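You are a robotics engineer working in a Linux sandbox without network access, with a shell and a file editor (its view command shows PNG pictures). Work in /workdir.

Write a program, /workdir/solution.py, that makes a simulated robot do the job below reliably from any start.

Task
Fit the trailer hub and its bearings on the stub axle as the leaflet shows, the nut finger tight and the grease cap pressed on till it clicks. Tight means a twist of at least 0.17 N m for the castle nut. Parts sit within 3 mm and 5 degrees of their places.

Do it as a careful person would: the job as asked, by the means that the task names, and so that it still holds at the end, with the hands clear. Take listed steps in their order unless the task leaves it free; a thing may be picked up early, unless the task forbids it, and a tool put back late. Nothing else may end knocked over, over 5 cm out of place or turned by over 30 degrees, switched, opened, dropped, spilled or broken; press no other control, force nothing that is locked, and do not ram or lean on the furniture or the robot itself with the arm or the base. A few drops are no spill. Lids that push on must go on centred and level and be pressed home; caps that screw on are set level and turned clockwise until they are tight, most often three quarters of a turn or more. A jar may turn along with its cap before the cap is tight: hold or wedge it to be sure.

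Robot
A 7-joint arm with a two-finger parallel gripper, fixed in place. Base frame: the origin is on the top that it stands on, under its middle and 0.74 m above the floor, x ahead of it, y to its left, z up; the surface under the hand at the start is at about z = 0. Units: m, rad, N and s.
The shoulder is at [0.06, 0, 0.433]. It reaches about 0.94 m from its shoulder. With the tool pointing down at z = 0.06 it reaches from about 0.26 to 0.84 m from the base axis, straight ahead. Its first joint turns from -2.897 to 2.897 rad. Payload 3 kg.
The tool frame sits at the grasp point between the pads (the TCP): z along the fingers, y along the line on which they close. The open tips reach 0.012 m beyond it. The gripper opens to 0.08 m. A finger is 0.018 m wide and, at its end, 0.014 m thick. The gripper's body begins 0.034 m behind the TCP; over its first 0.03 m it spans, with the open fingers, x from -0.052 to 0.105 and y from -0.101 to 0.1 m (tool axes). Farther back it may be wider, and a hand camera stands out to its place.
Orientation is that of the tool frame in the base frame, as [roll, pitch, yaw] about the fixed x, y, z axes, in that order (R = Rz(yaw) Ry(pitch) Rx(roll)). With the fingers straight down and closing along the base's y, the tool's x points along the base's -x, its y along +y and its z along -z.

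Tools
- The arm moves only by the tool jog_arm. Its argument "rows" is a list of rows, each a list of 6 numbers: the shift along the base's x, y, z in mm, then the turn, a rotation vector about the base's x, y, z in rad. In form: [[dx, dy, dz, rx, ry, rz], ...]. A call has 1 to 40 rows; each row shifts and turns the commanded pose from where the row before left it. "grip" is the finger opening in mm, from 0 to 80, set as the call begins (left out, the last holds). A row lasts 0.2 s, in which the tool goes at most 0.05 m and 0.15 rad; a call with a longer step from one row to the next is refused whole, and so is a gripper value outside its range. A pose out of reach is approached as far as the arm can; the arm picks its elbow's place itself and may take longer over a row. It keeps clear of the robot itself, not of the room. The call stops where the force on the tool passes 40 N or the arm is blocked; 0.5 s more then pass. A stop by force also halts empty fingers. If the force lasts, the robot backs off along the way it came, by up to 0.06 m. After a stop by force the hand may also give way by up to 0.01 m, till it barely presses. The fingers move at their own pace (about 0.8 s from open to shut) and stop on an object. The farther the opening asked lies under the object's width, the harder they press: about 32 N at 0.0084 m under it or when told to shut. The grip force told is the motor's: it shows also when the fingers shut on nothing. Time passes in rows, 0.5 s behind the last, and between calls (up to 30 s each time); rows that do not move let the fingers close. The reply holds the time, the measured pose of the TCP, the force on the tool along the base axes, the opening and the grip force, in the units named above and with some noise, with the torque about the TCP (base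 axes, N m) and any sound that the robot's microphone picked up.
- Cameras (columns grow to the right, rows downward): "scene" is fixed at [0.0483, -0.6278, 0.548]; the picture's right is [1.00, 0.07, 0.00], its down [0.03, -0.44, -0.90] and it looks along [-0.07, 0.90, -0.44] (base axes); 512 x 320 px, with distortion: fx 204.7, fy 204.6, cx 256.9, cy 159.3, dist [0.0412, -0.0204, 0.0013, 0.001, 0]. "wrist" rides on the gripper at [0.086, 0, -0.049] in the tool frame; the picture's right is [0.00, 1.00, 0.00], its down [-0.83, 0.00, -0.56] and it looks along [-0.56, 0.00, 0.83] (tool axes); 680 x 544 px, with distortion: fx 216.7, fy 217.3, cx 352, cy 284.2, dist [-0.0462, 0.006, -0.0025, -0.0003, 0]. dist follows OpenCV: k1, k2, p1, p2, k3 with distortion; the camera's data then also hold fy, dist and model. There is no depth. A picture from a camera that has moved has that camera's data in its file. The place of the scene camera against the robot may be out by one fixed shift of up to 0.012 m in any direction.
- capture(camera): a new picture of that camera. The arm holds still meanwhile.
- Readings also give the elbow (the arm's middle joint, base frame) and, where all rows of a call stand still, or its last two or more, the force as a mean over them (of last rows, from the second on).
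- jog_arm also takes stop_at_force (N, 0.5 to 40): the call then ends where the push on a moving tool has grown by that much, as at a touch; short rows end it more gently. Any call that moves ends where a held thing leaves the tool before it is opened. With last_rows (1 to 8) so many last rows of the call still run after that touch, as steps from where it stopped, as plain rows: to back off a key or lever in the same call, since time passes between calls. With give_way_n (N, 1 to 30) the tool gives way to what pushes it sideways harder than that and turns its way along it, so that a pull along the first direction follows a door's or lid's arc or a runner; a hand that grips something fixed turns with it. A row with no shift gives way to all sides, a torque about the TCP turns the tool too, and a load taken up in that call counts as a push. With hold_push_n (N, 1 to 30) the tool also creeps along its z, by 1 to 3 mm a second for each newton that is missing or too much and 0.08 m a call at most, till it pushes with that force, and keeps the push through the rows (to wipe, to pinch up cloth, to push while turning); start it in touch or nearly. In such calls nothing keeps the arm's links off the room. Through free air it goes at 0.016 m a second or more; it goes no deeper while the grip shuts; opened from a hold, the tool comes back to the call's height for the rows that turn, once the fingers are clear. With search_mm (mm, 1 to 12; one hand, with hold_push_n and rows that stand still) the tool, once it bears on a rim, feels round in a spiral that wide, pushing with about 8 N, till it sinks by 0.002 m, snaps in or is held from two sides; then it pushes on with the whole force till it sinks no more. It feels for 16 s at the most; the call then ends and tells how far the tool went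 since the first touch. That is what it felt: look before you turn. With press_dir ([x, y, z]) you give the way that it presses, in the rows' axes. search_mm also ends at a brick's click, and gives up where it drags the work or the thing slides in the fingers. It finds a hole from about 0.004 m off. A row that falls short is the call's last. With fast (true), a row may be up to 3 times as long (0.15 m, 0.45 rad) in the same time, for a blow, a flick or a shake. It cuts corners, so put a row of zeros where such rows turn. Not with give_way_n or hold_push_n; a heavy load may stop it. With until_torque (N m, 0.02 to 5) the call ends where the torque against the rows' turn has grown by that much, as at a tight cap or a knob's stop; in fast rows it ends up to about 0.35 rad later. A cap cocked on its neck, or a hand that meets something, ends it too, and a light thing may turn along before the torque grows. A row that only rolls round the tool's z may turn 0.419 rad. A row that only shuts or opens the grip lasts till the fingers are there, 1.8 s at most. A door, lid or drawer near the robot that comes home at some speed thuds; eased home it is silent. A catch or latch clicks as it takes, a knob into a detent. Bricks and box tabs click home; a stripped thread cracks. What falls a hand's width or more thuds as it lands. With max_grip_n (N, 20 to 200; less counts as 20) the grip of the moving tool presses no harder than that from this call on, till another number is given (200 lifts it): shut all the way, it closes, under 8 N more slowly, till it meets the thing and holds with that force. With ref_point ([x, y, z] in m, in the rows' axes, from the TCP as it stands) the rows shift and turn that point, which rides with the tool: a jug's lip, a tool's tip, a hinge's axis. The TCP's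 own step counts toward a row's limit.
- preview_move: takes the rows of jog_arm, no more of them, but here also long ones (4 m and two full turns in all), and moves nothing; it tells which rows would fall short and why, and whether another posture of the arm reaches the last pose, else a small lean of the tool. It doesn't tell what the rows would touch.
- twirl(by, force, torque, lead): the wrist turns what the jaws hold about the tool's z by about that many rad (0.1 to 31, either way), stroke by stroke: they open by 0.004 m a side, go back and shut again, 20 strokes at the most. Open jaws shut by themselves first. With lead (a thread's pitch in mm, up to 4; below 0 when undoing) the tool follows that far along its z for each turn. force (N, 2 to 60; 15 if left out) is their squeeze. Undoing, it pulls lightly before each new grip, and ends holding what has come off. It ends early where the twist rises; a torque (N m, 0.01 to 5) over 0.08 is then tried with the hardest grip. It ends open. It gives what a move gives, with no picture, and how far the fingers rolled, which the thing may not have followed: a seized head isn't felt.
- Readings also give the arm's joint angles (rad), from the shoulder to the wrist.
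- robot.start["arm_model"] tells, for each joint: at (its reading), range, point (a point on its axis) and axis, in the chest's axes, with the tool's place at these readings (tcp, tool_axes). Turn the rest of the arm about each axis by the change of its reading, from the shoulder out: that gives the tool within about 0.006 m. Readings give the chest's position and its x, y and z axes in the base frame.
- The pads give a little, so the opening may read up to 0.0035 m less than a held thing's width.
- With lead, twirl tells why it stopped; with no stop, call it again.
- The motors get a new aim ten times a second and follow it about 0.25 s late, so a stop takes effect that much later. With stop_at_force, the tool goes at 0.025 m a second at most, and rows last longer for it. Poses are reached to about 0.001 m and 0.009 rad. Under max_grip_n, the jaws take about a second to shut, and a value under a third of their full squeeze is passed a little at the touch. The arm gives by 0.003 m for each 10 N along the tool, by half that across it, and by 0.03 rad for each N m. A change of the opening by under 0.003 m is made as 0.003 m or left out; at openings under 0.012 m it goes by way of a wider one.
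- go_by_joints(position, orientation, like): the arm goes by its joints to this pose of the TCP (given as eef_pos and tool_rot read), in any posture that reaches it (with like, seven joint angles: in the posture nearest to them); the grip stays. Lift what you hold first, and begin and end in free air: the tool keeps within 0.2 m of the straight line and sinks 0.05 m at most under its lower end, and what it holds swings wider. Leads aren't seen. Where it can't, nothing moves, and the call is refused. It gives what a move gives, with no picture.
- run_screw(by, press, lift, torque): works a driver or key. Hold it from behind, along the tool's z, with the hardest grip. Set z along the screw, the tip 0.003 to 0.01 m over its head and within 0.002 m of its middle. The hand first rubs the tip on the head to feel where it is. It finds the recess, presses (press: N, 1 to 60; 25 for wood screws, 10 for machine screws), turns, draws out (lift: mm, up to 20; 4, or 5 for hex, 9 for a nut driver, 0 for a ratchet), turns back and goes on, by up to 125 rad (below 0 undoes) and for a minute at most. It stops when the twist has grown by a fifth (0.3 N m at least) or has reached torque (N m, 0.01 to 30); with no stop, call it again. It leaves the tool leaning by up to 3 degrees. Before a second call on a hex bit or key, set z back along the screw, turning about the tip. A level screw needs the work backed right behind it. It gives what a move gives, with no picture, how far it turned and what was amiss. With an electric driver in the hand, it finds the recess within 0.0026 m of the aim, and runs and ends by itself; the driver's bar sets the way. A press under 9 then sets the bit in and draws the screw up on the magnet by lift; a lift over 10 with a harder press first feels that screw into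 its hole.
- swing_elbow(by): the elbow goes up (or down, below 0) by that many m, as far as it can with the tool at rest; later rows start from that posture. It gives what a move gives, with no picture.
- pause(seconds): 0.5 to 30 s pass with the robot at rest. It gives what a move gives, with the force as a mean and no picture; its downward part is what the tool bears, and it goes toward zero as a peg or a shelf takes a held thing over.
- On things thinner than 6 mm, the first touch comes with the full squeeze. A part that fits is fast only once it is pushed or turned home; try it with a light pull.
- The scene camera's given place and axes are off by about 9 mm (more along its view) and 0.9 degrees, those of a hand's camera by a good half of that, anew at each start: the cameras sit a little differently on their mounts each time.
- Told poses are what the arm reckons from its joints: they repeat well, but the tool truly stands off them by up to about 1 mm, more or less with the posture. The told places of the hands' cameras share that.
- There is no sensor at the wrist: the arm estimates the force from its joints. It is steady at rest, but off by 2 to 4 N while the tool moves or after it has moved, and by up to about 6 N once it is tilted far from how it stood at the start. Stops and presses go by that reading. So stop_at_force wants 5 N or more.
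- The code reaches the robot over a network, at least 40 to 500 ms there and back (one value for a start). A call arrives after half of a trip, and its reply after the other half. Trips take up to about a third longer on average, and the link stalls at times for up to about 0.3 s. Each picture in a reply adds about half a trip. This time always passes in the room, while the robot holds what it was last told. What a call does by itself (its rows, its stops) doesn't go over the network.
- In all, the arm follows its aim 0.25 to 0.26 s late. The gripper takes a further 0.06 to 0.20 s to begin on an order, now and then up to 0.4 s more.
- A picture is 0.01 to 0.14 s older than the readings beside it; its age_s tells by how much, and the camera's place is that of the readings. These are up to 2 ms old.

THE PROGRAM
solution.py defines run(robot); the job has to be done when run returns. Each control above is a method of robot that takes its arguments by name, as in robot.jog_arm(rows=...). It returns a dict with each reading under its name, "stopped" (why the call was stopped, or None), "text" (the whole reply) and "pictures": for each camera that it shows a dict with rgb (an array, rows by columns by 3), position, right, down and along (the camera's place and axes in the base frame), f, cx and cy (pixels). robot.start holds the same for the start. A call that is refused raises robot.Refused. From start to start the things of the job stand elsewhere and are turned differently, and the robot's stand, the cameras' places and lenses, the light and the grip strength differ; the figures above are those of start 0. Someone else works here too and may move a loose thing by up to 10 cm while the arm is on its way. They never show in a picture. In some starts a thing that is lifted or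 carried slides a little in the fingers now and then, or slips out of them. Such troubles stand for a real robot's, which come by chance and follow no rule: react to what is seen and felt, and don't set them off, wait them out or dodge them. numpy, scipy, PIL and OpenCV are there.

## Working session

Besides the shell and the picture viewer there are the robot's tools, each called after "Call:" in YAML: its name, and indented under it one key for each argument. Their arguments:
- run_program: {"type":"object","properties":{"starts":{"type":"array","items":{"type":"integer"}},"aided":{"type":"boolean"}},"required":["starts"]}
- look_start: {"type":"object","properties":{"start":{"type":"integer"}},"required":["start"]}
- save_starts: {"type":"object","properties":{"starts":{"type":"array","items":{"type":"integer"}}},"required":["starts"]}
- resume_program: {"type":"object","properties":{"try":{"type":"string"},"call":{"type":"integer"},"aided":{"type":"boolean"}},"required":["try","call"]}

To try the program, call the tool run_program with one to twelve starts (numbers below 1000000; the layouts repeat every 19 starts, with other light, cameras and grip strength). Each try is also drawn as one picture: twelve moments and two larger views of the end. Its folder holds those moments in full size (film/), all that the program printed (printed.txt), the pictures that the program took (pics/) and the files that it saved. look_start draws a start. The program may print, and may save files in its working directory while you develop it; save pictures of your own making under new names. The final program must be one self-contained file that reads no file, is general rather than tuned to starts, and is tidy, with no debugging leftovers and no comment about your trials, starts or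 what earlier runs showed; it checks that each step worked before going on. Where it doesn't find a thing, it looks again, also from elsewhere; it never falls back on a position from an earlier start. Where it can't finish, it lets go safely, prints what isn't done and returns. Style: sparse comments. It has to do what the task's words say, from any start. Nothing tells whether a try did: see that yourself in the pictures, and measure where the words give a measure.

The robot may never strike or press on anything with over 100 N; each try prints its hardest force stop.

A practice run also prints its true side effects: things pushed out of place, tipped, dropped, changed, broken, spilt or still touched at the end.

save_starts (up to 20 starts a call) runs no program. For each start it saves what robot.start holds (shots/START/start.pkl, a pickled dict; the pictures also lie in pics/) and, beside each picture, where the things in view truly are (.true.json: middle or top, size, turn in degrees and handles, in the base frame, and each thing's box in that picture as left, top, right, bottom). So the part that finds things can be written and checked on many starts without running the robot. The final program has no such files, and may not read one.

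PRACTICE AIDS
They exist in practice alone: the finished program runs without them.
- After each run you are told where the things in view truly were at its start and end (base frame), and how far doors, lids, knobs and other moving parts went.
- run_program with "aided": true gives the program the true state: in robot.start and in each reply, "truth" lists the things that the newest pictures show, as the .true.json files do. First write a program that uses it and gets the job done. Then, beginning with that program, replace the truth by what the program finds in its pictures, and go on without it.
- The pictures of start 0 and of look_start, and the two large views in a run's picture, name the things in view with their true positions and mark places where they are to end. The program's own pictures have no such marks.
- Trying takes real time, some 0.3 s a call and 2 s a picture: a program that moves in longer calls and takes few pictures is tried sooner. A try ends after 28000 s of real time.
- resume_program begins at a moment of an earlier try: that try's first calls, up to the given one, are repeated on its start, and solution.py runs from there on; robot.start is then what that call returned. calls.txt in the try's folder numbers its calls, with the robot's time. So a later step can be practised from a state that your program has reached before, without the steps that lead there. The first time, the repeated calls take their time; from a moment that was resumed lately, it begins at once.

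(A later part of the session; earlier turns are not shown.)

Call:
run_program:
  starts: [123,124]
  aided: true

```text
start 123: the program crashed; ended at 89 s after 46 calls; force stops 0; side effects: wh cap is still touched; picture: runs/045_start123/film.png
truly, at the start (base frame, m): hub oil seal middle [0.116, 0.497, 0.005], turned 35.0 degrees; large taper bearing middle [0.185, 0.609, 0.008], turned 179.0 degrees; trailer hub middle [0.261, 0.152, 0.03], turned 78.0 degrees; small taper bearing middle [0.241, 0.5, 0.007], turned 103.0 degrees; thrust washer middle [0.3, 0.548, 0.018], turned -90.0 degrees; castle nut middle [0.387, 0.566, 0.008], turned -126.0 degrees; grease cap middle [0.379, 0.299, 0.018], turned -163.0 degrees
truly, at the end (base frame, m): hub oil seal middle [0.116, 0.497, 0.005], turned 35.0 degrees; large taper bearing middle [0.185, 0.609, 0.008], turned 179.0 degrees; trailer hub middle [0.261, 0.152, 0.03], turned 78.0 degrees; small taper bearing middle [0.241, 0.5, 0.007], turned 103.0 degrees; thrust washer middle [0.3, 0.548, 0.018], turned -90.0 degrees; castle nut middle [0.387, 0.566, 0.008], turned -126.0 degrees; grease cap middle [0.55, 0.035, 0.165], turned 148.0 degrees; hub leaflet middle [0.539, 0.44, 0.133], turned -89.0 degrees
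Traceback (most recent call last):
  File "solution.py", line 1326, in run
    try: main(JOB)
         ~~~~^^^^^
  File "solution.py", line 1348, in main
    job.grasp.pitch = 0.0; MODE.update(invert=False, left=-1.5, trail=''); job.lay_down(True); continue
                                                                           ~~~~~~~~~~~~^^^^^^
  File "solution.py", line 1290, in g
    try: r = f(self, *a, **k)
             ~^^^^^^^^^^^^^^^
  File "solution.py", line 1074, in lay_down
    self.travel(pose.raised(CRUISE))
    ~~~~~~~~~~~^^^^^^^^^^^^^^^^^^^^^
  File "solution.py", line 799, in travel
    self.move(pose.raised(z), **options)
    ~~~~~~~~~^^^^^^^^^^^^^^^^^^^^^^^^^^^
  File "solution.py", line 787, in move
    raise Trouble("the arm's way is blocked")
<run_path>.Trouble: the arm's way is blocked

start 124: the program ran to its end; ended at 2632 s after 1156 calls; force stops 0; side effects: none; picture: runs/045_start124/film.png
truly, at the start (base frame, m): hub oil seal middle [0.52, 0.326, 0.005], turned -131.0 degrees; large taper bearing middle [0.632, 0.36, 0.008], turned 50.0 degrees; trailer hub middle [0.289, 0.239, 0.03], turned 31.0 degrees; small taper bearing middle [0.349, 0.394, 0.007], turned 154.0 degrees; thrust washer middle [0.635, 0.281, 0.018], turned -135.0 degrees; castle nut middle [0.411, 0.044, 0.008], turned 113.0 degrees; grease cap middle [0.462, -0.066, 0.018], turned -135.0 degrees; hub leaflet middle [0.742, 0.075, 0.133], turned -134.0 degrees
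truly, at the end (base frame, m): hub oil seal middle [0.52, 0.326, 0.005], turned -131.0 degrees; large taper bearing middle [0.632, 0.36, 0.008], turned 50.0 degrees; trailer hub middle [0.289, 0.239, 0.03], turned 31.0 degrees; small taper bearing middle [0.349, 0.394, 0.007], turned 154.0 degrees; thrust washer middle [0.635, 0.281, 0.018], turned -135.0 degrees; castle nut middle [0.411, 0.044, 0.008], turned 113.0 degrees; grease cap middle [0.531, 0.464, 0.026], turned -62.0 degrees
```

```bash
cd /workdir; for d in runs/045_*; do echo == $d; grep "^EP\|Error\|Trouble" $d/log.txt | sort | cut -c1-120; done
```

```text
== runs/045_start123
    raise Trouble("the arm's way is blocked")
<run_path>.Trouble: the arm's way is blocked
== runs/045_start124
EP left 1.57 -155 w50.4 dz-0.7 f2 held:90/z31 open:91/z26 end:91/z26 1425.7
EP left 1.57 -155 w51.0 dz0.3 f3 held:90/z32 open:None end:None 218.6
EP left 1.57 -155 w51.7 dz-0.1 f2 held:90/z31 open:None end:None 1215.7
EP left 1.72 -155 w50.4 dz1.0 f4 held:98/z27 open:91/z26 end:91/z26 317.8
EP left 1.72 -155 w51.9 dz-0.2 f4 held:99/z29 open:91/z26 end:91/z26 1870.9
EP left 1.85 -155 w52.1 dz0.8 f4 held:106/z29 open:91/z26 end:91/z26 2396.9
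```

```bash
cd /workdir && wc -l src/*.py && cat src/d_room.py
```

```text
  122 src/a_cam.py
  103 src/b1_axle.py
   13 src/b2_bench.py
   11 src/b3_edges.py
   93 src/b4_parts.py
  100 src/b5_find.py
  138 src/c_arm.py
  128 src/d_room.py
  542 src/e_job.py
 1250 total


def bare_bench(views, grid, z):
    points = grid.points(z)
    return np.max([view.sample(view.bench, view.project(points)) for view in views], 0)


def block(x, y, z):
    """Points that fill a box, about a centimetre apart."""
    lines = [np.linspace(low, high, int(abs(high - low) / 0.011) + 2) for low, high in (x, y, z)]
    return np.stack(np.meshgrid(*lines), -1).reshape(-1, 3)


BODY = np.vstack([block((-0.028, 0.028), (-0.103, 0.103), (-0.1, -0.034)),
                  block((-0.053, -0.028), (-0.022, 0.022), (-0.08, -0.034)),
                  block((0.03, 0.108), (-0.02, 0.02), (-0.08, -0.034)),
                  block((-0.048, 0.048), (-0.048, 0.048), (-0.29, -0.11))[::3]])


def hand_points(opening):
    half = opening / 2
    finger = np.vstack([block((-0.009, 0.009), (half, half + 0.014), (-0.008, 0.012)),
                        block((-0.011, 0.011), (half + 0.005, half + 0.03), (-0.034, -0.012))])
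    return np.vstack([BODY, finger, finger * [1, -1, 1]])


class Room:
    """The bench as surveyed: the axle, the loose parts, and all that is large and not bare bench top."""

    def __init__(self, plate, views):
        self.plate, self.axle = plate, plate[:2]
        self.bolts = [self.axle + 0.075 * flat(plate[2] + (k + 0.5) * np.pi / 2)[:2] for k in range(4)]
        self.parts = {}
        self.stand = None
        self.hub_fitted = False
        self.studs = [(self.axle, HUB.radius)]
        self.grid = Grid(self.axle, 0.6, 0.004)
        self.covered = ndimage.binary_opening(bare_bench(views, self.grid, 0.0) < 0.5, iterations=4)
        self.clutter = ndimage.binary_dilation(bare_bench(views, self.grid, 0.012) < 0.5, iterations=2)
        self.clutter &= self.grid.beyond(self.axle, 0.1)
        self.free(self.axle, 0.1)

    def free(self, xy, radius):
        """Takes a known thing's outline off the map of fixed things."""
        self.covered &= self.grid.beyond(xy, radius)
        labels = ndimage.label(self.covered)[0]
        large = np.r_[False, np.bincount(labels.ravel())[1:] * self.grid.step ** 2 > 0.007][labels]
        self.margins = (ndimage.distance_transform_edt(~large) - ndimage.distance_transform_edt(large)) * self.grid.step

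    def margin(self, points):
        """How far points lie from the bench's edge and the large things on it."""
        return self.grid.read(self.margins, np.atleast_2d(points))

    def off_plate(self, points):
        local = (points - at(self.axle, 0)) @ turn(self.plate[2] * UP)
        return np.abs(local[:, :2]).max(1) - PLATE_HALF

    def supports(self, part, points):
        """The places on which the part could stand above these points of the bench."""
        from_axle = np.linalg.norm(points[:, :2] - self.axle, axis=1)
        points, from_axle = points[from_axle > 0.025], from_axle[from_axle > 0.025]
        levels = [points + np.outer(self.off_plate(points) < 0, PLATE_TOP * UP)]
        if self.stand is not None:
            near = points[np.linalg.norm(points[:, :2] - self.stand, axis=1) < 0.035]
            levels += [near + z * UP for z in np.linspace(0.003, PEG_SHOULDER, 5)]
        elif part is WASHER:
            levels.append(points + PEG_SHOULDER * UP)
        if self.hub_fitted:
            levels.append(points[from_axle < HUB.radius] + FLANGE_TOP * UP)
        return np.vstack(levels)

    def spots(self, views, part, centre, reach):
        """Where something of the part's size shows, away from the other parts, and how much it stands alone on bare bench."""
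        grid = Grid(centre, reach + 0.04, 0.002)
        size = int(1.6 * part.radius / grid.step) | 1
        maps = [bare_bench(views, grid, z) for z in (part.height / 2, min(part.radius, 0.026))]
        bare, round_about = (np.min([cv2.blur(level, (k, k)) for level in maps], 0) for k in (size, 2 * size + 1))
        points = grid.points(0.0)[bare < (0.85 if part is WASHER else 0.7)]
        keep = (self.margin(points) > -0.07 * (part is HUB)) & (np.abs(points[:, :2] - centre[:2]).max(1) < reach)
        keep &= (np.abs(np.linalg.norm(points[:, :2] - SHOULDER, axis=1) - 0.5) < 0.38) & (points[:, 0] > -0.05)
        taken = [(seen.xy, other.radius) for other, seen in self.parts.items() if other is not part]
        for xy, radius in taken + [(bolt, 0.015) for bolt in self.bolts]:
            keep &= np.linalg.norm(points[:, :2] - xy, axis=1) > radius
        spots = self.supports(part, points[keep] if keep.sum() > 20 else patch(centre, 0.0, 0.035, 0.002))
        odds = np.clip(grid.read(round_about - bare, spots), 0, 0.35) * (self.off_plate(spots) > 0.003)
        if self.stand is not None:
            odds[np.linalg.norm(spots[:, :2] - self.stand, axis=1) < 0.038] = 0.05 if part is WASHER else -0.2
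        for xy, radius in taken:
            odds[np.linalg.norm(spots[:, :2] - xy, axis=1) < radius + 0.6 * part.radius] = -0.3
        return spots, odds

    def see_studs(self, views):
        hub = find_level(views, HUB, at(self.axle, HUB.seat - HUB.height)[None])
        if hub.score > 0.6:
            self.studs = [(self.axle + (hub.rotation @ [x, y, 0])[:2], 0.008) for x, y in product((-0.035, 0.035), repeat=2)]

    def way_out(self, seen):
        """The level shift that takes a part out from under the fitted hub's flange."""
        outward = at(seen.xy - self.axle, 0)
        depth = HUB.radius + seen.part.radius + 0.005 - np.linalg.norm(outward)
        return outward / np.linalg.norm(outward) * max(depth, 0) * (self.hub_fitted and seen.centre[2] < FLANGE_TOP - 0.01)

    def posts(self, but=None, axle=True, overhang=True):
        """The known things as upright cylinders (place, radius, top, bottom); without `overhang`, the hub's flange reaches down to the bench."""
        posts = [(seen.xy, part.radius, seen.top) for part, seen in self.parts.items() if part is not but]
        posts += [(bolt, 0.008, 0.016) for bolt in self.bolts]
        if self.stand is not None:
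            posts += [(self.stand, 0.035, 0.006), (self.stand, 0.011, PEG_SHOULDER), (self.stand, 0.007, 0.024)]
        if axle:
            posts += [(self.axle, 0.024, 0.045), (self.axle, 0.016, 0.12)]
        posts = [(*post, -1) for post in posts]
        if axle and self.hub_fitted:
            bottom = FLANGE_TOP - 0.009 if overhang else -1
            posts += [(self.axle, 0.032, FLANGE_TOP, -1), (self.axle, HUB.radius, FLANGE_TOP, bottom), (self.axle, 0.026, 0.102, -1)]
            posts += [(xy, radius, 0.09, FLANGE_TOP) for xy, radius in self.studs]
        return posts

    def gaps(self, points, but=None, axle=True, overhang=False):
        """For each obstacle, how near the points come to it."""
        x, y, z = points.T
        gaps = [np.maximum.reduce([np.hypot(x - xy[0], y - xy[1]) - radius, z - top, bottom - z])
                for xy, radius, top, bottom in self.posts(but, axle, overhang)]
        gaps += [self.margin(points) + 0.3 * z, np.maximum(self.off_plate(points), z - PLATE_TOP)]
        return np.min(gaps, axis=1)


def crowding(gaps):
    return np.sum(400 * np.maximum(0, 0.006 - gaps) + 15 * np.maximum(0, 0.03 - gaps))
```

```bash
cd /workdir && cat src/e_job.py
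```

```text
TIP, TIP_CORNER = np.array([0.0, 0.0, 0.012]), np.array([-0.009, 0.0, 0.012])
LEVEL = np.zeros(3)
# The leans at which the hand's camera and its back come down to the bench, and the utmost lean.
CAMERA_LOW, BACK_LOW, CAMERA_UP = np.radians([25, -46, -92])
# The finger opening and the force with which each part is pressed home.
PRESSES = {SEAL: (0.033, 30), LARGE: (0.027, 30), HUB: (0.034, 20), SMALL: (0.022, 30),
           WASHER: (0.021, 12), NUT: (0.014, 8), CAP: (0.020, 30)}
PUSH_FITS = (SEAL, LARGE, SMALL, CAP)


class Pose:
    def __init__(self, position, yaw, lean=LEVEL):
        self.position, self.yaw, self.lean = position, yaw, lean
        self.rotation = attitude(yaw, lean)

    def __iter__(self):
        return iter((self.position, self.yaw, self.lean))

    def raised(self, z):
        return Pose(at(self.position, z), self.yaw, self.lean)

    def shifted(self, shift):
        return Pose(self.position + shift, self.yaw, self.lean)

    def points(self, opening):
        return self.position + hand_points(opening) @ self.rotation.T

    def within_reach(self):
        return min(reach_margins(self.position, self.rotation)) > 0


class Grasp:
    """A hold on a part; `pitch` is the hand's lean at which the part hangs upright, `gap` the room round the open hand."""

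    def __init__(self, seen, pose, pitch, opening, gap):
        self.part, self.pose, self.pitch, self.opening, self.gap = seen.part, pose, pitch, opening, gap
        self.offset = (seen.centre - pose.position) @ pose.rotation
        self.width = None

    def holding_at(self, centre, yaw, pitch):
        lean = lean_toward(yaw, pitch)
        return Pose(centre - attitude(yaw, lean) @ self.offset, yaw, lean)


class Job:
    def __init__(self, robot):
        self.robot, self.arm = robot, Arm(robot)
        self.room = self.grasp = None
        self.waiting = list(PARTS)
        self.tumbled = {}  # parts that may lie any way up, with the pictures that show them
        self.last_place = {}
        self.failed_holds, self.let_down = [], []

    # Moving about

    def first_reachable(self, options, path):
        """Of options given as (cost, pose, ...), the cheapest whose path the arm can follow."""
        for option in sorted(options, key=lambda option: option[0])[:25]:
            if self.arm.reaches([tuple(pose) for pose in path(option[1])]):
                return option[1:]
        raise OutOfReach("no pose within the arm's reach")

    def axle_yaw(self, yaw):
        ahead = bearing_of(self.room.axle)
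        return np.clip(yaw, ahead - 1.6, ahead + 3.2)

    def rise(self, z=CRUISE):
        arm = self.arm
        if arm.position[2] < z - 0.002:
            self.move(Pose(at(arm.position, z), arm.yaw, arm.lean))

    def move(self, pose, **options):
        """A move through free air, taken up again if it is halted."""
        for _ in range(3):
            if self.arm.go(*pose, step=0.025 if self.grasp else 0.035, **options) or self.dropped():
                return
        raise Trouble("the arm's way is blocked")

    def travel(self, pose, **options):
        """Goes to a pose at cruising height or over it, turning the hand over the axle where there is room."""
        hanging = np.hypot(self.grasp.part.radius, self.grasp.part.grasp) if self.grasp else 0
        arm, z = self.arm, max(pose.position[2], CRUISE, AXLE_TOP + 0.01 + hanging)
        self.rise(z)
        near = np.linalg.norm((pose.position - arm.position)[:2]) < 0.03 and abs(pose.yaw - arm.yaw) < 0.3
        if not near:
            for yaw in (self.axle_yaw(arm.yaw), self.axle_yaw(pose.yaw)):
                if np.linalg.norm(arm.position[:2] - self.room.axle) > 0.02 or abs(yaw - arm.yaw) > 0.1:
                    self.move(Pose(at(self.room.axle, z), yaw))
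        self.move(pose.raised(z), **options)

    # Looking

    def sweep(self, xy):
        """Four close pictures all round, from as near to `xy` as the hand has room to turn."""
        ends = [at(xy + share * (self.room.axle - xy), CRUISE) for share in np.linspace(0, 1, 21)]
        place = next((end for end in ends if Pose(end, 0).within_reach() and self.room.margin(end)[0] > 0.1), ends[-1])
        yaws = self.turns_at(place)
        self.travel(Pose(place, yaws[0]), grip=80)
        return self.views_round(place, yaws)

    def overview(self, aside):
        """Four pictures of the whole bench."""
        place = lookout(bearing_of(self.room.axle) + aside)
        yaws = self.turns_at(place)
        self.travel(Pose(at(self.room.axle, CRUISE), self.axle_yaw(yaws[0])))
        self.move(Pose(lookout(bearing_of(self.room.axle)), self.arm.yaw))
        views = self.views_round(place, yaws)
        self.move(Pose(lookout(bearing_of(self.room.axle)), self.axle_yaw(self.arm.yaw)))
        return views

    def turns_at(self, place):
        yaws = bearing_of(place) + np.array([-1.5, 0, 1.5, 3.0])
        return yaws if self.arm.yaw < yaws.mean() else yaws[::-1]

    def views_round(self, place, yaws):
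        views = []
        for yaw in yaws:
            self.move(Pose(place, yaw))
            views.append(self.arm.look())
        return views

    def find_axle(self):
        arm = self.arm
        views = [View(self.robot.start["pictures"][camera]) for camera in ("wrist", "scene")]
        self.rise(0.35)
        for bearing in (0.0, 0.7, -0.7, 1.4, -1.4, None):
            for rough in (plate for plate in map(find_plate, views) if plate is not None):
                place = at(rough, HIGH) + 0.06 * flat(bearing_of(rough))
                self.move(Pose(at(place, 0.35), bearing_of(place) - 1.5), grip=80)
                views = self.views_round(place, self.turns_at(place))
                for plate in (plate for plate in map(find_plate, views) if plate is not None):
                    plate, mount, miss = calibrate(views, plate, np.zeros(6))
                    if miss < 0.8:
                        arm.mount = mount
                        return plate, views
                self.rise(0.35)
            if bearing is not None:
                place = at(SHOULDER, 0.38) + 0.42 * flat(bearing)
                self.move(Pose(place, bearing))
                views = self.views_round(place, bearing + np.array([0, 1.5, -1.5]))
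        raise Trouble("the stub axle was not found")

    def survey(self):
        plate, views = self.find_axle()
        self.room = Room(plate, views)
        plate, self.arm.mount, _ = calibrate(views + self.sweep(plate[:2]), plate, self.arm.mount)
        self.room = Room(plate, views)
        self.locate(views, [HUB, WASHER, SEAL, CAP, LARGE, SMALL, NUT])

    def locate(self, views, parts):
        """Finds the parts that stand upright anywhere on the bench."""
        room = self.room
        for part in parts:
            seen = find_among(views, part, *room.spots(views, part, room.axle, 0.44), tumbled=False)[0]
            self.lose(part, seen.xy, fell=False)
            if seen.score > 0.5:
                self.remember(seen)
                room.clutter &= room.grid.beyond(seen.xy, part.radius + 0.025)

    def gone(self, views, seen, least):
        """Whether the pictures fail to show the part as it was seen."""
        return best_at(views, seen.part, patch(seen.xy, seen.centre[2], 0.001, 0.001), seen.rotation).score < least

    def remember(self, seen):
        room, part = self.room, seen.part
        room.parts[part], self.last_place[part] = seen, seen.xy
        if part is HUB:
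            room.free(seen.xy, 0.1)
        if part is WASHER and abs(seen.foot - PEG_SHOULDER) < 0.002:
            room.stand = seen.xy

    def lose(self, part, near, fell):
        """Forgets where a part lies; if it `fell`, it may lie any way up."""
        self.room.parts.pop(part, None)
        self.last_place[part] = near[:2]
        if fell:
            self.tumbled[part] = []

    def doubt(self, seen, fell=False):
        """Gives up a sighting that has led to nothing."""
        self.let_down.append((seen.part, seen.xy))
        self.lose(seen.part, seen.xy, fell)

    def likeliest(self, views, part, centre, reach, tumbled, visited=()):
        room = self.room
        for view in views:
            view.screen(room.posts(but=part))
        spots, odds = room.spots(views, part, centre, reach)
        odds -= 0.3 * room.grid.read(room.clutter, spots) + 0.4 * np.linalg.norm(spots[:, :2] - self.last_place[part], axis=1)
        for xy in [xy for other, xy in self.let_down if other is part] + 2 * list(visited):
            odds -= 0.15 * (np.linalg.norm(spots[:, :2] - xy, axis=1) < 0.025)
        return find_among(views, part, spots, odds, tumbled)

    def search(self, part):
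        """Looks closely round the part's last place, then at the likeliest places on the whole bench, asking less each time."""
        place, found, visited = self.last_place[part], [], []
        for attempt in range(8):
            views, tumbled = self.sweep(place), part in self.tumbled or attempt > 0
            if self.room.hub_fitted:
                self.room.see_studs(views)
            seen, merit = self.likeliest(views, part, place, 0.06 if attempt else 0.14, tumbled)
            visited += [seen.xy] + [place] * (attempt > 0)
            found.append((merit if seen.score > 0.4 else 0, seen, views if tumbled else None))
            merit, seen, views = max(found, key=lambda entry: entry[0])
            if merit > 0.8 - 0.1 * attempt:
                if views:
                    self.tumbled[part] = views
                return self.remember(seen)
            views = self.overview((0, 0.4, -0.4)[attempt % 3])
            self.locate(views, [other for other, known in self.room.parts.items() if self.gone(views, known, 0.3)])
            place = self.likeliest(views, part, self.room.axle, 0.5, True, visited)[0].xy
        raise Trouble(f"the {part.name} was not found")

    def confirm(self, views, seen):
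        """The sighting made exact in new pictures, or None if the part is not there."""
        part, tumbled = seen.part, seen.part in self.tumbled
        if tumbled:
            views[-1].screen(self.room.posts(but=part))
            self.tumbled[part] += views[-1:]
            exact = find_lie(self.tumbled[part], part, patch(seen.xy, seen.foot, 0.008, 0.002))
        else:
            exact = find_level(views, part, patch(seen.xy, seen.foot, 0.012, 0.002))
        if self.gone(views[-1:], exact, 0.2 if tumbled else 0.58):
            return self.doubt(seen)
        self.remember(exact)
        return exact

    # Taking and laying down

    def holds(self, seen, opening, depth):
        """The ways to take the part with the TCP `depth` behind its middle, each with its cost."""
        part, room = seen.part, self.room
        by_shape = part is HUB or (part is NUT and seen.tilt < 0.5)
        headings = np.arange(0, 6.28, part.period) + (part is NUT) * np.pi / 2 if by_shape else np.radians(np.arange(0, 360, 10))
        lowest = seen.foot + (-0.002 if part is WASHER and abs(seen.foot - PEG_SHOULDER) < 0.002 else 0.0012)
        hand, way_out = hand_points(opening), room.way_out(seen)
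        for heading, pitch in product(headings, np.radians(np.arange(-195, 165, 5))):
            rotation = seen.rotation @ attitude(heading, lean_toward(heading, pitch))
            if rotation[2, 2] > -0.6 or abs(rotation[2, 1]) > (0.5 if by_shape else 0.1):
                continue
            heading, lean = heading_and_lean(rotation)
            yaw = wrist_yaw(heading, seen.xy)
            if yaw is None:
                continue
            points = hand @ rotation.T
            position = seen.centre - depth * rotation[:, 2]
            position[2] = max(position[2], lowest - points[len(BODY):, 2].min())
            pose = Pose(position, yaw, lean)
            if not pose.within_reach() or position[2] + points[:len(BODY), 2].min() < 0.001:
                continue
            gaps = room.gaps(position + way_out + points, but=part)
            if way_out.any():
                gaps = np.minimum(gaps, room.gaps(position + points, but=part, overhang=True))
            cost = crowding(gaps) + 10 * (gaps.min() < 0) + 0.08 * abs(yaw - self.arm.yaw) + 2 * np.linalg.norm(lean)
            cost += 10 * min(abs(pitch), 0.6) + 6 * max(0, pitch - CAMERA_LOW, BACK_LOW - pitch)
            cost += sum(3 for other, failed in self.failed_holds if other is part and np.trace(failed.T @ rotation) > 2.8)
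            yield cost, pose, Grasp(seen, pose, pitch, opening, gaps.min())

    def plan_grasp(self, seen):
        """Where the part is hemmed in, the fingers open less and take only its top."""
        part, options, way_out = seen.part, [], self.room.way_out(seen)
        usual = part.grasp - part.height / 2
        for extra, (slack, depth) in enumerate([(0.014, usual), (0.008, usual), (0.008, max(usual, part.height / 2 + 0.005))]):
            options += [(cost + extra, *rest) for cost, *rest in self.holds(seen, part.width + slack, depth)]
            if options and min(options, key=lambda option: option[0])[2].gap > 0.002:
                break
        return self.first_reachable(options, lambda pose: [pose.shifted(way_out).raised(CRUISE), pose.shifted(way_out), pose])[1]

    def approach(self, seen):
        """Goes over the part, looking at it twice on the way; returns the hold and the sighting, or None."""
        arm, views = self.arm, []
        for close in (False, True):
            grasp, way_out = self.plan_grasp(seen), self.room.way_out(seen)
            entry = grasp.pose.shifted(way_out)
            self.travel(entry.raised(CRUISE), grip=1000 * grasp.opening)
            if close:
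                above = entry.raised(seen.top + 0.03)
                arm.go(*above) if grasp.gap > 0.001 else arm.creep(*above)
            if np.linalg.norm(way_out) > 0.01:
                continue
            views.append(arm.look())
            axis, seen = seen.rotation[:, 2], self.confirm(views, seen)
            if seen is None or (close and seen.rotation[:, 2] @ axis < np.cos(0.2)):
                return None
        yaw, lean = grasp.pose.yaw, grasp.pose.lean
        if seen.part.period and seen.tilt < 0.1:
            spin = np.arctan2(seen.rotation[1, 0], seen.rotation[0, 0]) + (seen.part is NUT) * np.pi / 2
            change = wrap(spin - yaw, seen.part.period)
            yaw, lean = yaw + change, turn(change * UP) @ lean
        grasp.pose = Pose(seen.centre - attitude(yaw, lean) @ grasp.offset, yaw, lean)
        return grasp, seen

    def pick(self, part):
        """One try at taking the part; on success `self.grasp` is set."""
        arm = self.arm
        self.rise()
        arm.unwind(bearing_of(self.room.axle))
        if part not in self.room.parts:
            self.search(part)
        try:
            ready = self.approach(self.room.parts[part])
        except OutOfReach:
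            return self.doubt(self.room.parts[part])
        if ready is None:
            return
        grasp, seen = ready
        way_out = self.room.way_out(seen)
        entry = grasp.pose.shifted(way_out)
        arm.settle(*entry.raised(arm.position[2]))
        if arm.creep(*entry) and way_out.any():
            arm.creep(*grasp.pose)
        arrived = np.linalg.norm(arm.position - grasp.pose.position) < 0.004
        if arrived:
            self.close_on(seen, grasp)
        if way_out.any():
            arm.go(*entry.raised(arm.position[2] + 0.002), step=0.004, stop_at_force=12)
        if self.grasp is None:
            self.failed_holds.append((part, grasp.pose.rotation))
            self.doubt(seen, fell=True) if arrived else self.lose(part, seen.xy, fell=True)

    def close_on(self, seen, grasp):
        arm, part = self.arm, seen.part
        grasp.offset = (seen.centre - arm.position) @ arm.rotation
        arm.grip(0.0395, max_grip_n=35) if part is SEAL else arm.grip(0, max_grip_n=20)
        grasp.width = arm.width
        if arm.reply["gripper_force"] > 0.7 and (part is SEAL or -0.003 < arm.width - part.width < 0.003 + 0.003 * (seen.tilt > 0.5)):
            self.grasp = grasp
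            self.room.parts.pop(part)
            self.tumbled.pop(part, None)
        else:
            arm.grip(grasp.opening)

    def dropped(self):
        """Whether the part in the hand has just been lost."""
        arm, grasp = self.arm, self.grasp
        if grasp is None:
            return False
        arm.jog(np.zeros((2, 6)))
        if arm.reply["gripper_force"] > 0.7 and arm.width > grasp.width - 0.006:
            return False
        raise Dropped

    def lay_down(self, sure=False):
        """Lays the held part on a free spot, as near to upright as the hand can turn it; `sure`: it sits in the fingers as planned."""
        arm, room, grasp, part = self.arm, self.room, self.grasp, self.grasp.part
        # Bearings tip over onto their narrow ends; the nut and the cap rest on their sides halfway.
        left = {LARGE: 1.08, SMALL: 1.35, NUT: 1.88}.get(part, np.pi / 2) if grasp.pitch < -2 else 0.55
        pitch = np.clip(grasp.pitch, max(CAMERA_UP, min(BACK_LOW, grasp.pitch + left)), CAMERA_LOW)
        rise = part.rise(turn((pitch - grasp.pitch) * flat(np.pi / 2)))
        options = []
        for spot in patch(room.axle, 0.0, 0.32, 0.04):
            free = min(room.gaps(patch(spot, 0.0, part.radius + 0.02, 0.01)).min(), room.margin(spot)[0] - 0.09)
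            if free < 0 or min(reach_margins(at(spot, 0.013), attitude(0))) < 0.02:
                continue
            for yaw in bearing_of(spot) + np.arange(-1.6, 3.3, 0.4):
                pose = grasp.holding_at(spot + rise * UP, yaw, pitch)
                pose.position[2] += max(0, 0.001 + 0.008 * (pitch < -1.4) - pose.points(part.width + 0.014)[:, 2].min())
                if pose.within_reach() and pose.raised(CRUISE).within_reach():
                    cost = crowding(room.gaps(pose.points(part.width + 0.024))) - 20 * min(free, 0.05)
                    cost += np.linalg.norm((spot - arm.position)[:2]) + 0.05 * abs(yaw - arm.yaw)
                    options.append((cost + 5 * max(0, 0.48 - np.linalg.norm(spot[:2] - SHOULDER)), pose, spot))
        pose, spot = self.first_reachable(options, lambda pose: [Pose(at(pose.position, CRUISE), pose.yaw), pose.raised(CRUISE), pose])
        self.travel(pose.raised(CRUISE))
        self.move(pose.raised(pose.position[2] + (0.015 if sure else 0.03)))
        arm.creep(*pose, force=6)
        self.release(0.024)
        self.lose(part, spot, fell=not sure or abs(pitch - grasp.pitch) > 0.1)
        arm.go(*pose.raised(arm.position[2] + 0.05), step=0.006)
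        self.rise()

    def release(self, slack=0.014):
        if self.grasp:
            self.arm.grip(self.grasp.part.width + slack)
        self.grasp = None

    # At the axle

    def over_axle(self, foot, yaw, shift=LEVEL):
        part = self.grasp.part
        return self.grasp.holding_at(at(self.room.axle, foot + part.height / 2) + shift, yaw, self.grasp.pitch)

    def thread_on(self):
        """Carries the held part over the axle and lowers it until it bears; returns the height of its top, or None if it won't go on."""
        arm, part = self.arm, self.grasp.part
        start, end = AXLE_TOP + (0.014 if part is CAP else 0.008), part.seat - part.height - 0.012
        yaws = sorted(self.axle_yaw(arm.yaw + np.arange(-5, 5, 0.2)), key=lambda yaw: abs(yaw - arm.yaw))
        yaw = next((yaw for yaw in yaws if self.over_axle(start, yaw).within_reach()), yaws[0])
        above = self.over_axle(start, yaw)
        self.rise(above.position[2] + 0.008)
        self.move(above.raised(above.position[2] + 0.008))
        tries = []
        for along, across in ((0, 0), (1.3, 0), (-1.3, 0), (0, 1.3), (0, -1.3), (2.6, 0), (-2.6, 0), (4, 0), (-4, 0), (None, None)):
            shift = min(tries, key=lambda tried: tried[0])[1] if along is None else (along * flat(yaw) + across * flat(yaw + np.pi / 2)) / 1000
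            self.rise(above.position[2])
            arm.settle(*self.over_axle(start, yaw, shift))
            self.dropped()
            low = self.over_axle(end, yaw, shift)
            arm.creep(*low.raised(max(low.position[2], 0.081)))
            foot = start + arm.position[2] - above.position[2]
            tries.append((foot + 0.0005 * bool(tries), shift))
            if foot < (0.092 if part is CAP else AXLE_TOP - 0.0015):
                return foot + part.height
        return foot + part.height if foot < 0.106 else None

    def run_nut_down(self):
        """Turns the nut between the fingers down its thread; tells whether it came tight."""
        arm = self.arm
        arm.grip(0, max_grip_n=200)
        self.grasp = None
        tight = any(arm.twirl(31, 0.25) for _ in range(3))
        arm.twirl(0.4, 0.35)
        arm.grip(NUT.width + 0.014)
        return tight

    def pressing_pose(self, part, opening):
        """The fingertips on both sides of the seated part's top; leant over for parts too low for the palm to clear the axle."""
        top = at(self.room.axle, part.seat)
        if part.seat > 0.07:
            return Pose(top + TIP, self.axle_yaw(self.arm.yaw))
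        options = []
        for yaw in bearing_of(top) + np.radians(np.arange(-100, 191, 10)):
            lean = lean_toward(yaw, np.radians(-55))
            pose = Pose(top - attitude(yaw, lean) @ TIP_CORNER, yaw, lean)
            toward_robot = np.cos(yaw - bearing_of(top))
            if toward_robot > -0.45 and pose.within_reach() and pose.raised(CRUISE).within_reach():
                options.append((crowding(self.room.gaps(pose.points(opening), axle=False)) - 0.3 * toward_robot, pose))
        return self.first_reachable(options, lambda pose: [Pose(at(top, CRUISE), pose.yaw), pose.raised(CRUISE), pose])[0]

    def press(self, part, pose, start, force):
        """Feels down from `start` above the pose and presses on what it meets; returns how far above the pose that is."""
        arm, seat = self.arm, pose.position[2]
        self.rise(seat + start)
        arm.settle(*pose.raised(seat + start))
        if not arm.creep(*pose.raised(seat - 0.007)) and (part in PUSH_FITS or arm.position[2] > seat + 0.001):
            touch = arm.position[2]
            arm.go(*pose.raised(touch + 0.002))
            arm.creep(*pose.raised(touch - 0.028), force=force)
        return arm.position[2] - seat

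    def press_home(self, part, top):
        """Presses the part down from `top`; returns how far above its seat it stays."""
        opening, force = PRESSES[part]
        self.rise(max(CRUISE, top + 0.025))
        cruise = self.arm.position[2]
        pose = self.pressing_pose(part, opening)
        self.move(Pose(at(self.room.axle, cruise), pose.yaw), grip=1000 * opening)
        self.arm.settle(*pose.raised(cruise))
        proud = self.press(part, pose, max(top - part.seat, 0) + 0.01, force)
        for _ in range(3):
            if part is NUT or proud < -0.0017 or (proud < 0.0013 and (part is not CAP or self.arm.clicked)):
                break
            # A cocked part is levelled by pressing near its rim.
            for side in (1, -1):
                self.press(part, pose.shifted(side * 0.42 * min(part.radius, 0.024) * flat(pose.yaw)), proud + 0.01, force)
            proud = self.press(part, pose, proud + 0.01, force + 5)
        self.rise(cruise)
        self.move(Pose(at(self.room.axle, cruise), pose.yaw))
        return proud

    def restart_nut(self, proud):
        """A nut that has missed the thread's start lies loose: it is lifted until it catches or comes off, and set down again."""
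        arm, axle = self.arm, self.room.axle
        seated = NUT.seat - NUT.height + NUT.grasp
        self.move(Pose(at(axle, CRUISE), arm.yaw), grip=1000 * (NUT.width + 0.014))
        arm.creep(at(axle, seated + proud), arm.yaw, LEVEL)
        arm.grip(0, max_grip_n=20)
        if arm.creep(at(axle, AXLE_TOP + 0.003 + NUT.grasp), arm.yaw, LEVEL):
            arm.creep(at(axle, seated), arm.yaw, LEVEL)

    def tighten(self, top):
        """Runs down the nut, which lies on the thread or in the fingers; returns how far above its seat it stays."""
        tight = self.grasp is not None and self.run_nut_down()
        proud = self.press_home(NUT, top)
        for _ in range(3):
            if proud < -0.0017 or (tight and proud < 0.0015):
                return proud
            self.restart_nut(proud)
            tight = self.run_nut_down()
            proud = self.press_home(NUT, top)
        if not tight:
            raise Trouble("the castle nut does not come tight")
        return proud

    def fit(self, part):
        arm = self.arm
        for _ in range(14):
            self.pick(part)
            if self.grasp is None:
                continue
            arm.clicked = False
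            try:
                askew = abs(self.grasp.pitch) > (0.02 if part is NUT else 0.6) or (part is NUT and self.grasp.offset[2] > 0.008)
                top = None if askew else self.thread_on()
                if top is None:
                    self.lay_down(sure=askew)
                    continue
            except Dropped:
                self.release()
                if np.linalg.norm(arm.position[:2] - self.room.axle) > part.radius + 0.015:
                    self.lose(part, arm.position, fell=True)
                    continue
                top = AXLE_TOP + part.height
            if part is NUT:
                proud = self.tighten(top)
            else:
                self.release()
                proud = 0 if part is HUB and abs(top - part.seat) < 0.001 else self.press_home(part, top)
            if proud > 0.0022:
                raise Trouble(f"the {part.name} stays {1000 * proud:.0f} mm above its seat")
            if proud < -0.0017:
                self.lose(part, self.room.axle, fell=True)
            elif part is CAP and not arm.clicked:
                raise Trouble("the grease cap does not click")
            else:
                return
        raise Trouble(f"the {part.name} could not be brought to the axle")

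    def let_go(self):
        """Leaves the hand empty and clear of the work."""
        try:
            if self.grasp:
                self.lay_down()
        except (Trouble, Dropped, self.robot.Refused):
            self.release()
        self.arm.go(at(self.arm.position, max(self.arm.position[2], HIGH)), None, self.arm.lean)

    def run(self):
        try:
            self.survey()
            while self.waiting:
                self.fit(self.waiting[0])
                self.room.hub_fitted |= self.waiting.pop(0) is HUB
            print("Done: the hub is fitted, the nut is tight and the cap is on.")
        except Exception as trouble:
            print(f"Stopped: {trouble}. Not fitted: {', '.join(part.name for part in self.waiting)}.")
        self.let_go()


def run(robot):
    Job(robot).run()
```

```bash
cd /workdir && cat src/c_arm.py
```

```text
CRUISE, HIGH = 0.155, 0.285


def attitude(yaw, lean=np.zeros(3)):
    """Fingers down with the camera looking along `yaw`, then leant by a level rotation vector."""
    return turn(lean) @ turn(yaw * UP) @ np.diag([-1.0, 1.0, -1.0])


def lean_toward(heading, angle):
    return angle * flat(heading - np.pi / 2)


def heading_and_lean(rotation):
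    """The inverse of `attitude`."""
    axis = np.cross(-UP, rotation[:, 2])
    lean = axis / max(np.linalg.norm(axis), 1e-9) * np.arccos(np.clip(-rotation[2, 2], -1, 1))
    level = turn(-lean) @ rotation
    return np.arctan2(-level[1, 0], -level[0, 0]), lean


def bearing_of(xy):
    return np.arctan2(xy[1] - SHOULDER[1], xy[0] - SHOULDER[0])


def lookout(bearing):
    """A place above all that stands on the bench, far enough out for the shoulder not to pass through its singularity."""
    return at(SHOULDER, HIGH) + 0.56 * flat(bearing)


def wrist_yaw(heading, xy):
    """The equal of `heading` that the last joint can take at `xy`, or None."""
    ahead = bearing_of(xy)
    offset = wrap(heading - ahead - 0.8)
    return ahead + 0.8 + offset if abs(offset) < 2.66 else None


def reach_margins(position, rotation):
    """How much nearer to the base, and how much farther out, the wrist could go from this pose."""
    outward, fingers = flat(bearing_of(position)), rotation[:, 2]
    across = outward - (outward @ fingers) * fingers
    wrist = position - 0.207 * fingers - 0.088 * across / np.linalg.norm(across) - at(SHOULDER, 0.433)
    nearest = np.sqrt(max(0.175 ** 2, 0.232 ** 2 - wrist[2] ** 2))
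    return wrist @ outward - nearest, 0.7 - np.linalg.norm(wrist)


class Arm:
    def __init__(self, robot):
        self.robot = robot
        self.mount = np.zeros(6)
        self.yaw = 0.0
        self.clicked = False
        self.note(robot.start)

    def note(self, reply):
        self.reply = reply
        self.position = np.array(reply["eef_pos"], float)
        self.rotation = Rotation.from_euler("xyz", reply["tool_rot"]).as_matrix()
        self.width = reply["grip_width"]
        self.clicked |= any(sound in str(reply.get("heard")) for sound in ("snap", "click"))
        heading, self.lean = heading_and_lean(self.rotation)
        joints = reply["joint angles"]
        near = joints[0] - joints[6] if np.linalg.norm(self.lean) < 0.3 else self.yaw
        self.yaw = near + wrap(heading - near)
        return reply

    def jog(self, rows, **options):
        return self.note(self.robot.jog_arm(rows=np.asarray(rows, float).tolist(), **options))

    def rows(self, poses, step, swing=0.13):
        """Rows through poses given as (position, yaw, lean), bent round the zone where the wrist would flip."""
        rows, here = [], np.r_[self.position, self.yaw, self.lean]
        position, rotation = self.position, self.rotation
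        for pose in poses:
            change = np.r_[pose] - here
            count = int(max(np.linalg.norm(change[:3]) / step, (abs(change[3]) + np.linalg.norm(change[4:])) / swing)) + 1
            for _ in range(count):
                here = here + change / count
                turned = attitude(here[3], here[4:])
                shift = here[:3] - min(0, reach_margins(here[:3], turned)[0]) * flat(bearing_of(here)) - position
                shift *= min(1, 1.35 * step / max(np.linalg.norm(shift), 1e-9))
                rows.append(np.r_[1000 * shift, Rotation.from_matrix(turned @ rotation.T).as_rotvec()])
                position, rotation = position + shift, turned
        return rows

    def reaches(self, poses):
        rows = self.rows(poses, 0.12, 0.45)
        try:
            answer = self.robot.preview_move(rows=np.array(rows).tolist())
        except self.robot.Refused:
            return False
        return "would fall short" not in answer

    def go(self, position, yaw=None, lean=np.zeros(3), step=0.035, **options):
        """Moves in a straight line; tells whether the move ran through."""
        yaw = self.yaw if yaw is None else yaw
        rows = self.rows([(position, yaw, lean)], step)
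        if "stop_at_force" not in options:
            rows.append(np.zeros(6))
        for first in range(0, len(rows), 40):
            self.yaw += (yaw - self.yaw) * min(1, 40 / (len(rows) - first))
            if self.jog(rows[first:first + 40], **options)["stopped"]:
                return False
        return True

    def creep(self, position, yaw, lean, force=8):
        """Moves slowly enough to meet a hard thing softly; tells whether it got there untouched."""
        return self.go(position, yaw, lean, step=0.0008, stop_at_force=force)

    def settle(self, position, yaw, lean=np.zeros(3)):
        """Moves to a pose and takes up what it lands beside it."""
        for _ in range(3):
            if not self.go(position, yaw, lean):
                return False
            if np.linalg.norm((self.position - position)[:2]) < 0.0005:
                break
        return True

    def unwind(self, bearing):
        """Brings the arm back to its plain posture, elbow up, if it has left it."""
        joints = self.reply["joint angles"]
        if abs(joints[2]) > 1.0 or abs(joints[4]) > 1.3:
            self.go(at(self.position, 0.36), None, self.lean)
            with suppress(self.robot.Refused):
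                self.note(self.robot.go_by_joints(position=at(lookout(bearing), 0.36).tolist(), orientation=[0.0, np.pi, wrap(bearing + 0.8)],
                                                  like=[bearing, 0.2, 0, 1.8, 0, 0.6, -0.8]))
                self.go(lookout(bearing))

    def grip(self, opening, **options):
        self.jog(np.zeros((3, 6)), grip=1000 * opening, **options)

    def twirl(self, by, torque):
        """Turns the nut clockwise; tells whether the twist rose to `torque`."""
        return "twist" in str(self.note(self.robot.twirl(by=by, force=15, torque=torque, lead=1.5))["stopped"])

    def look(self):
        return View(self.robot.capture(camera="wrist")["pictures"]["wrist"], self.mount)
```

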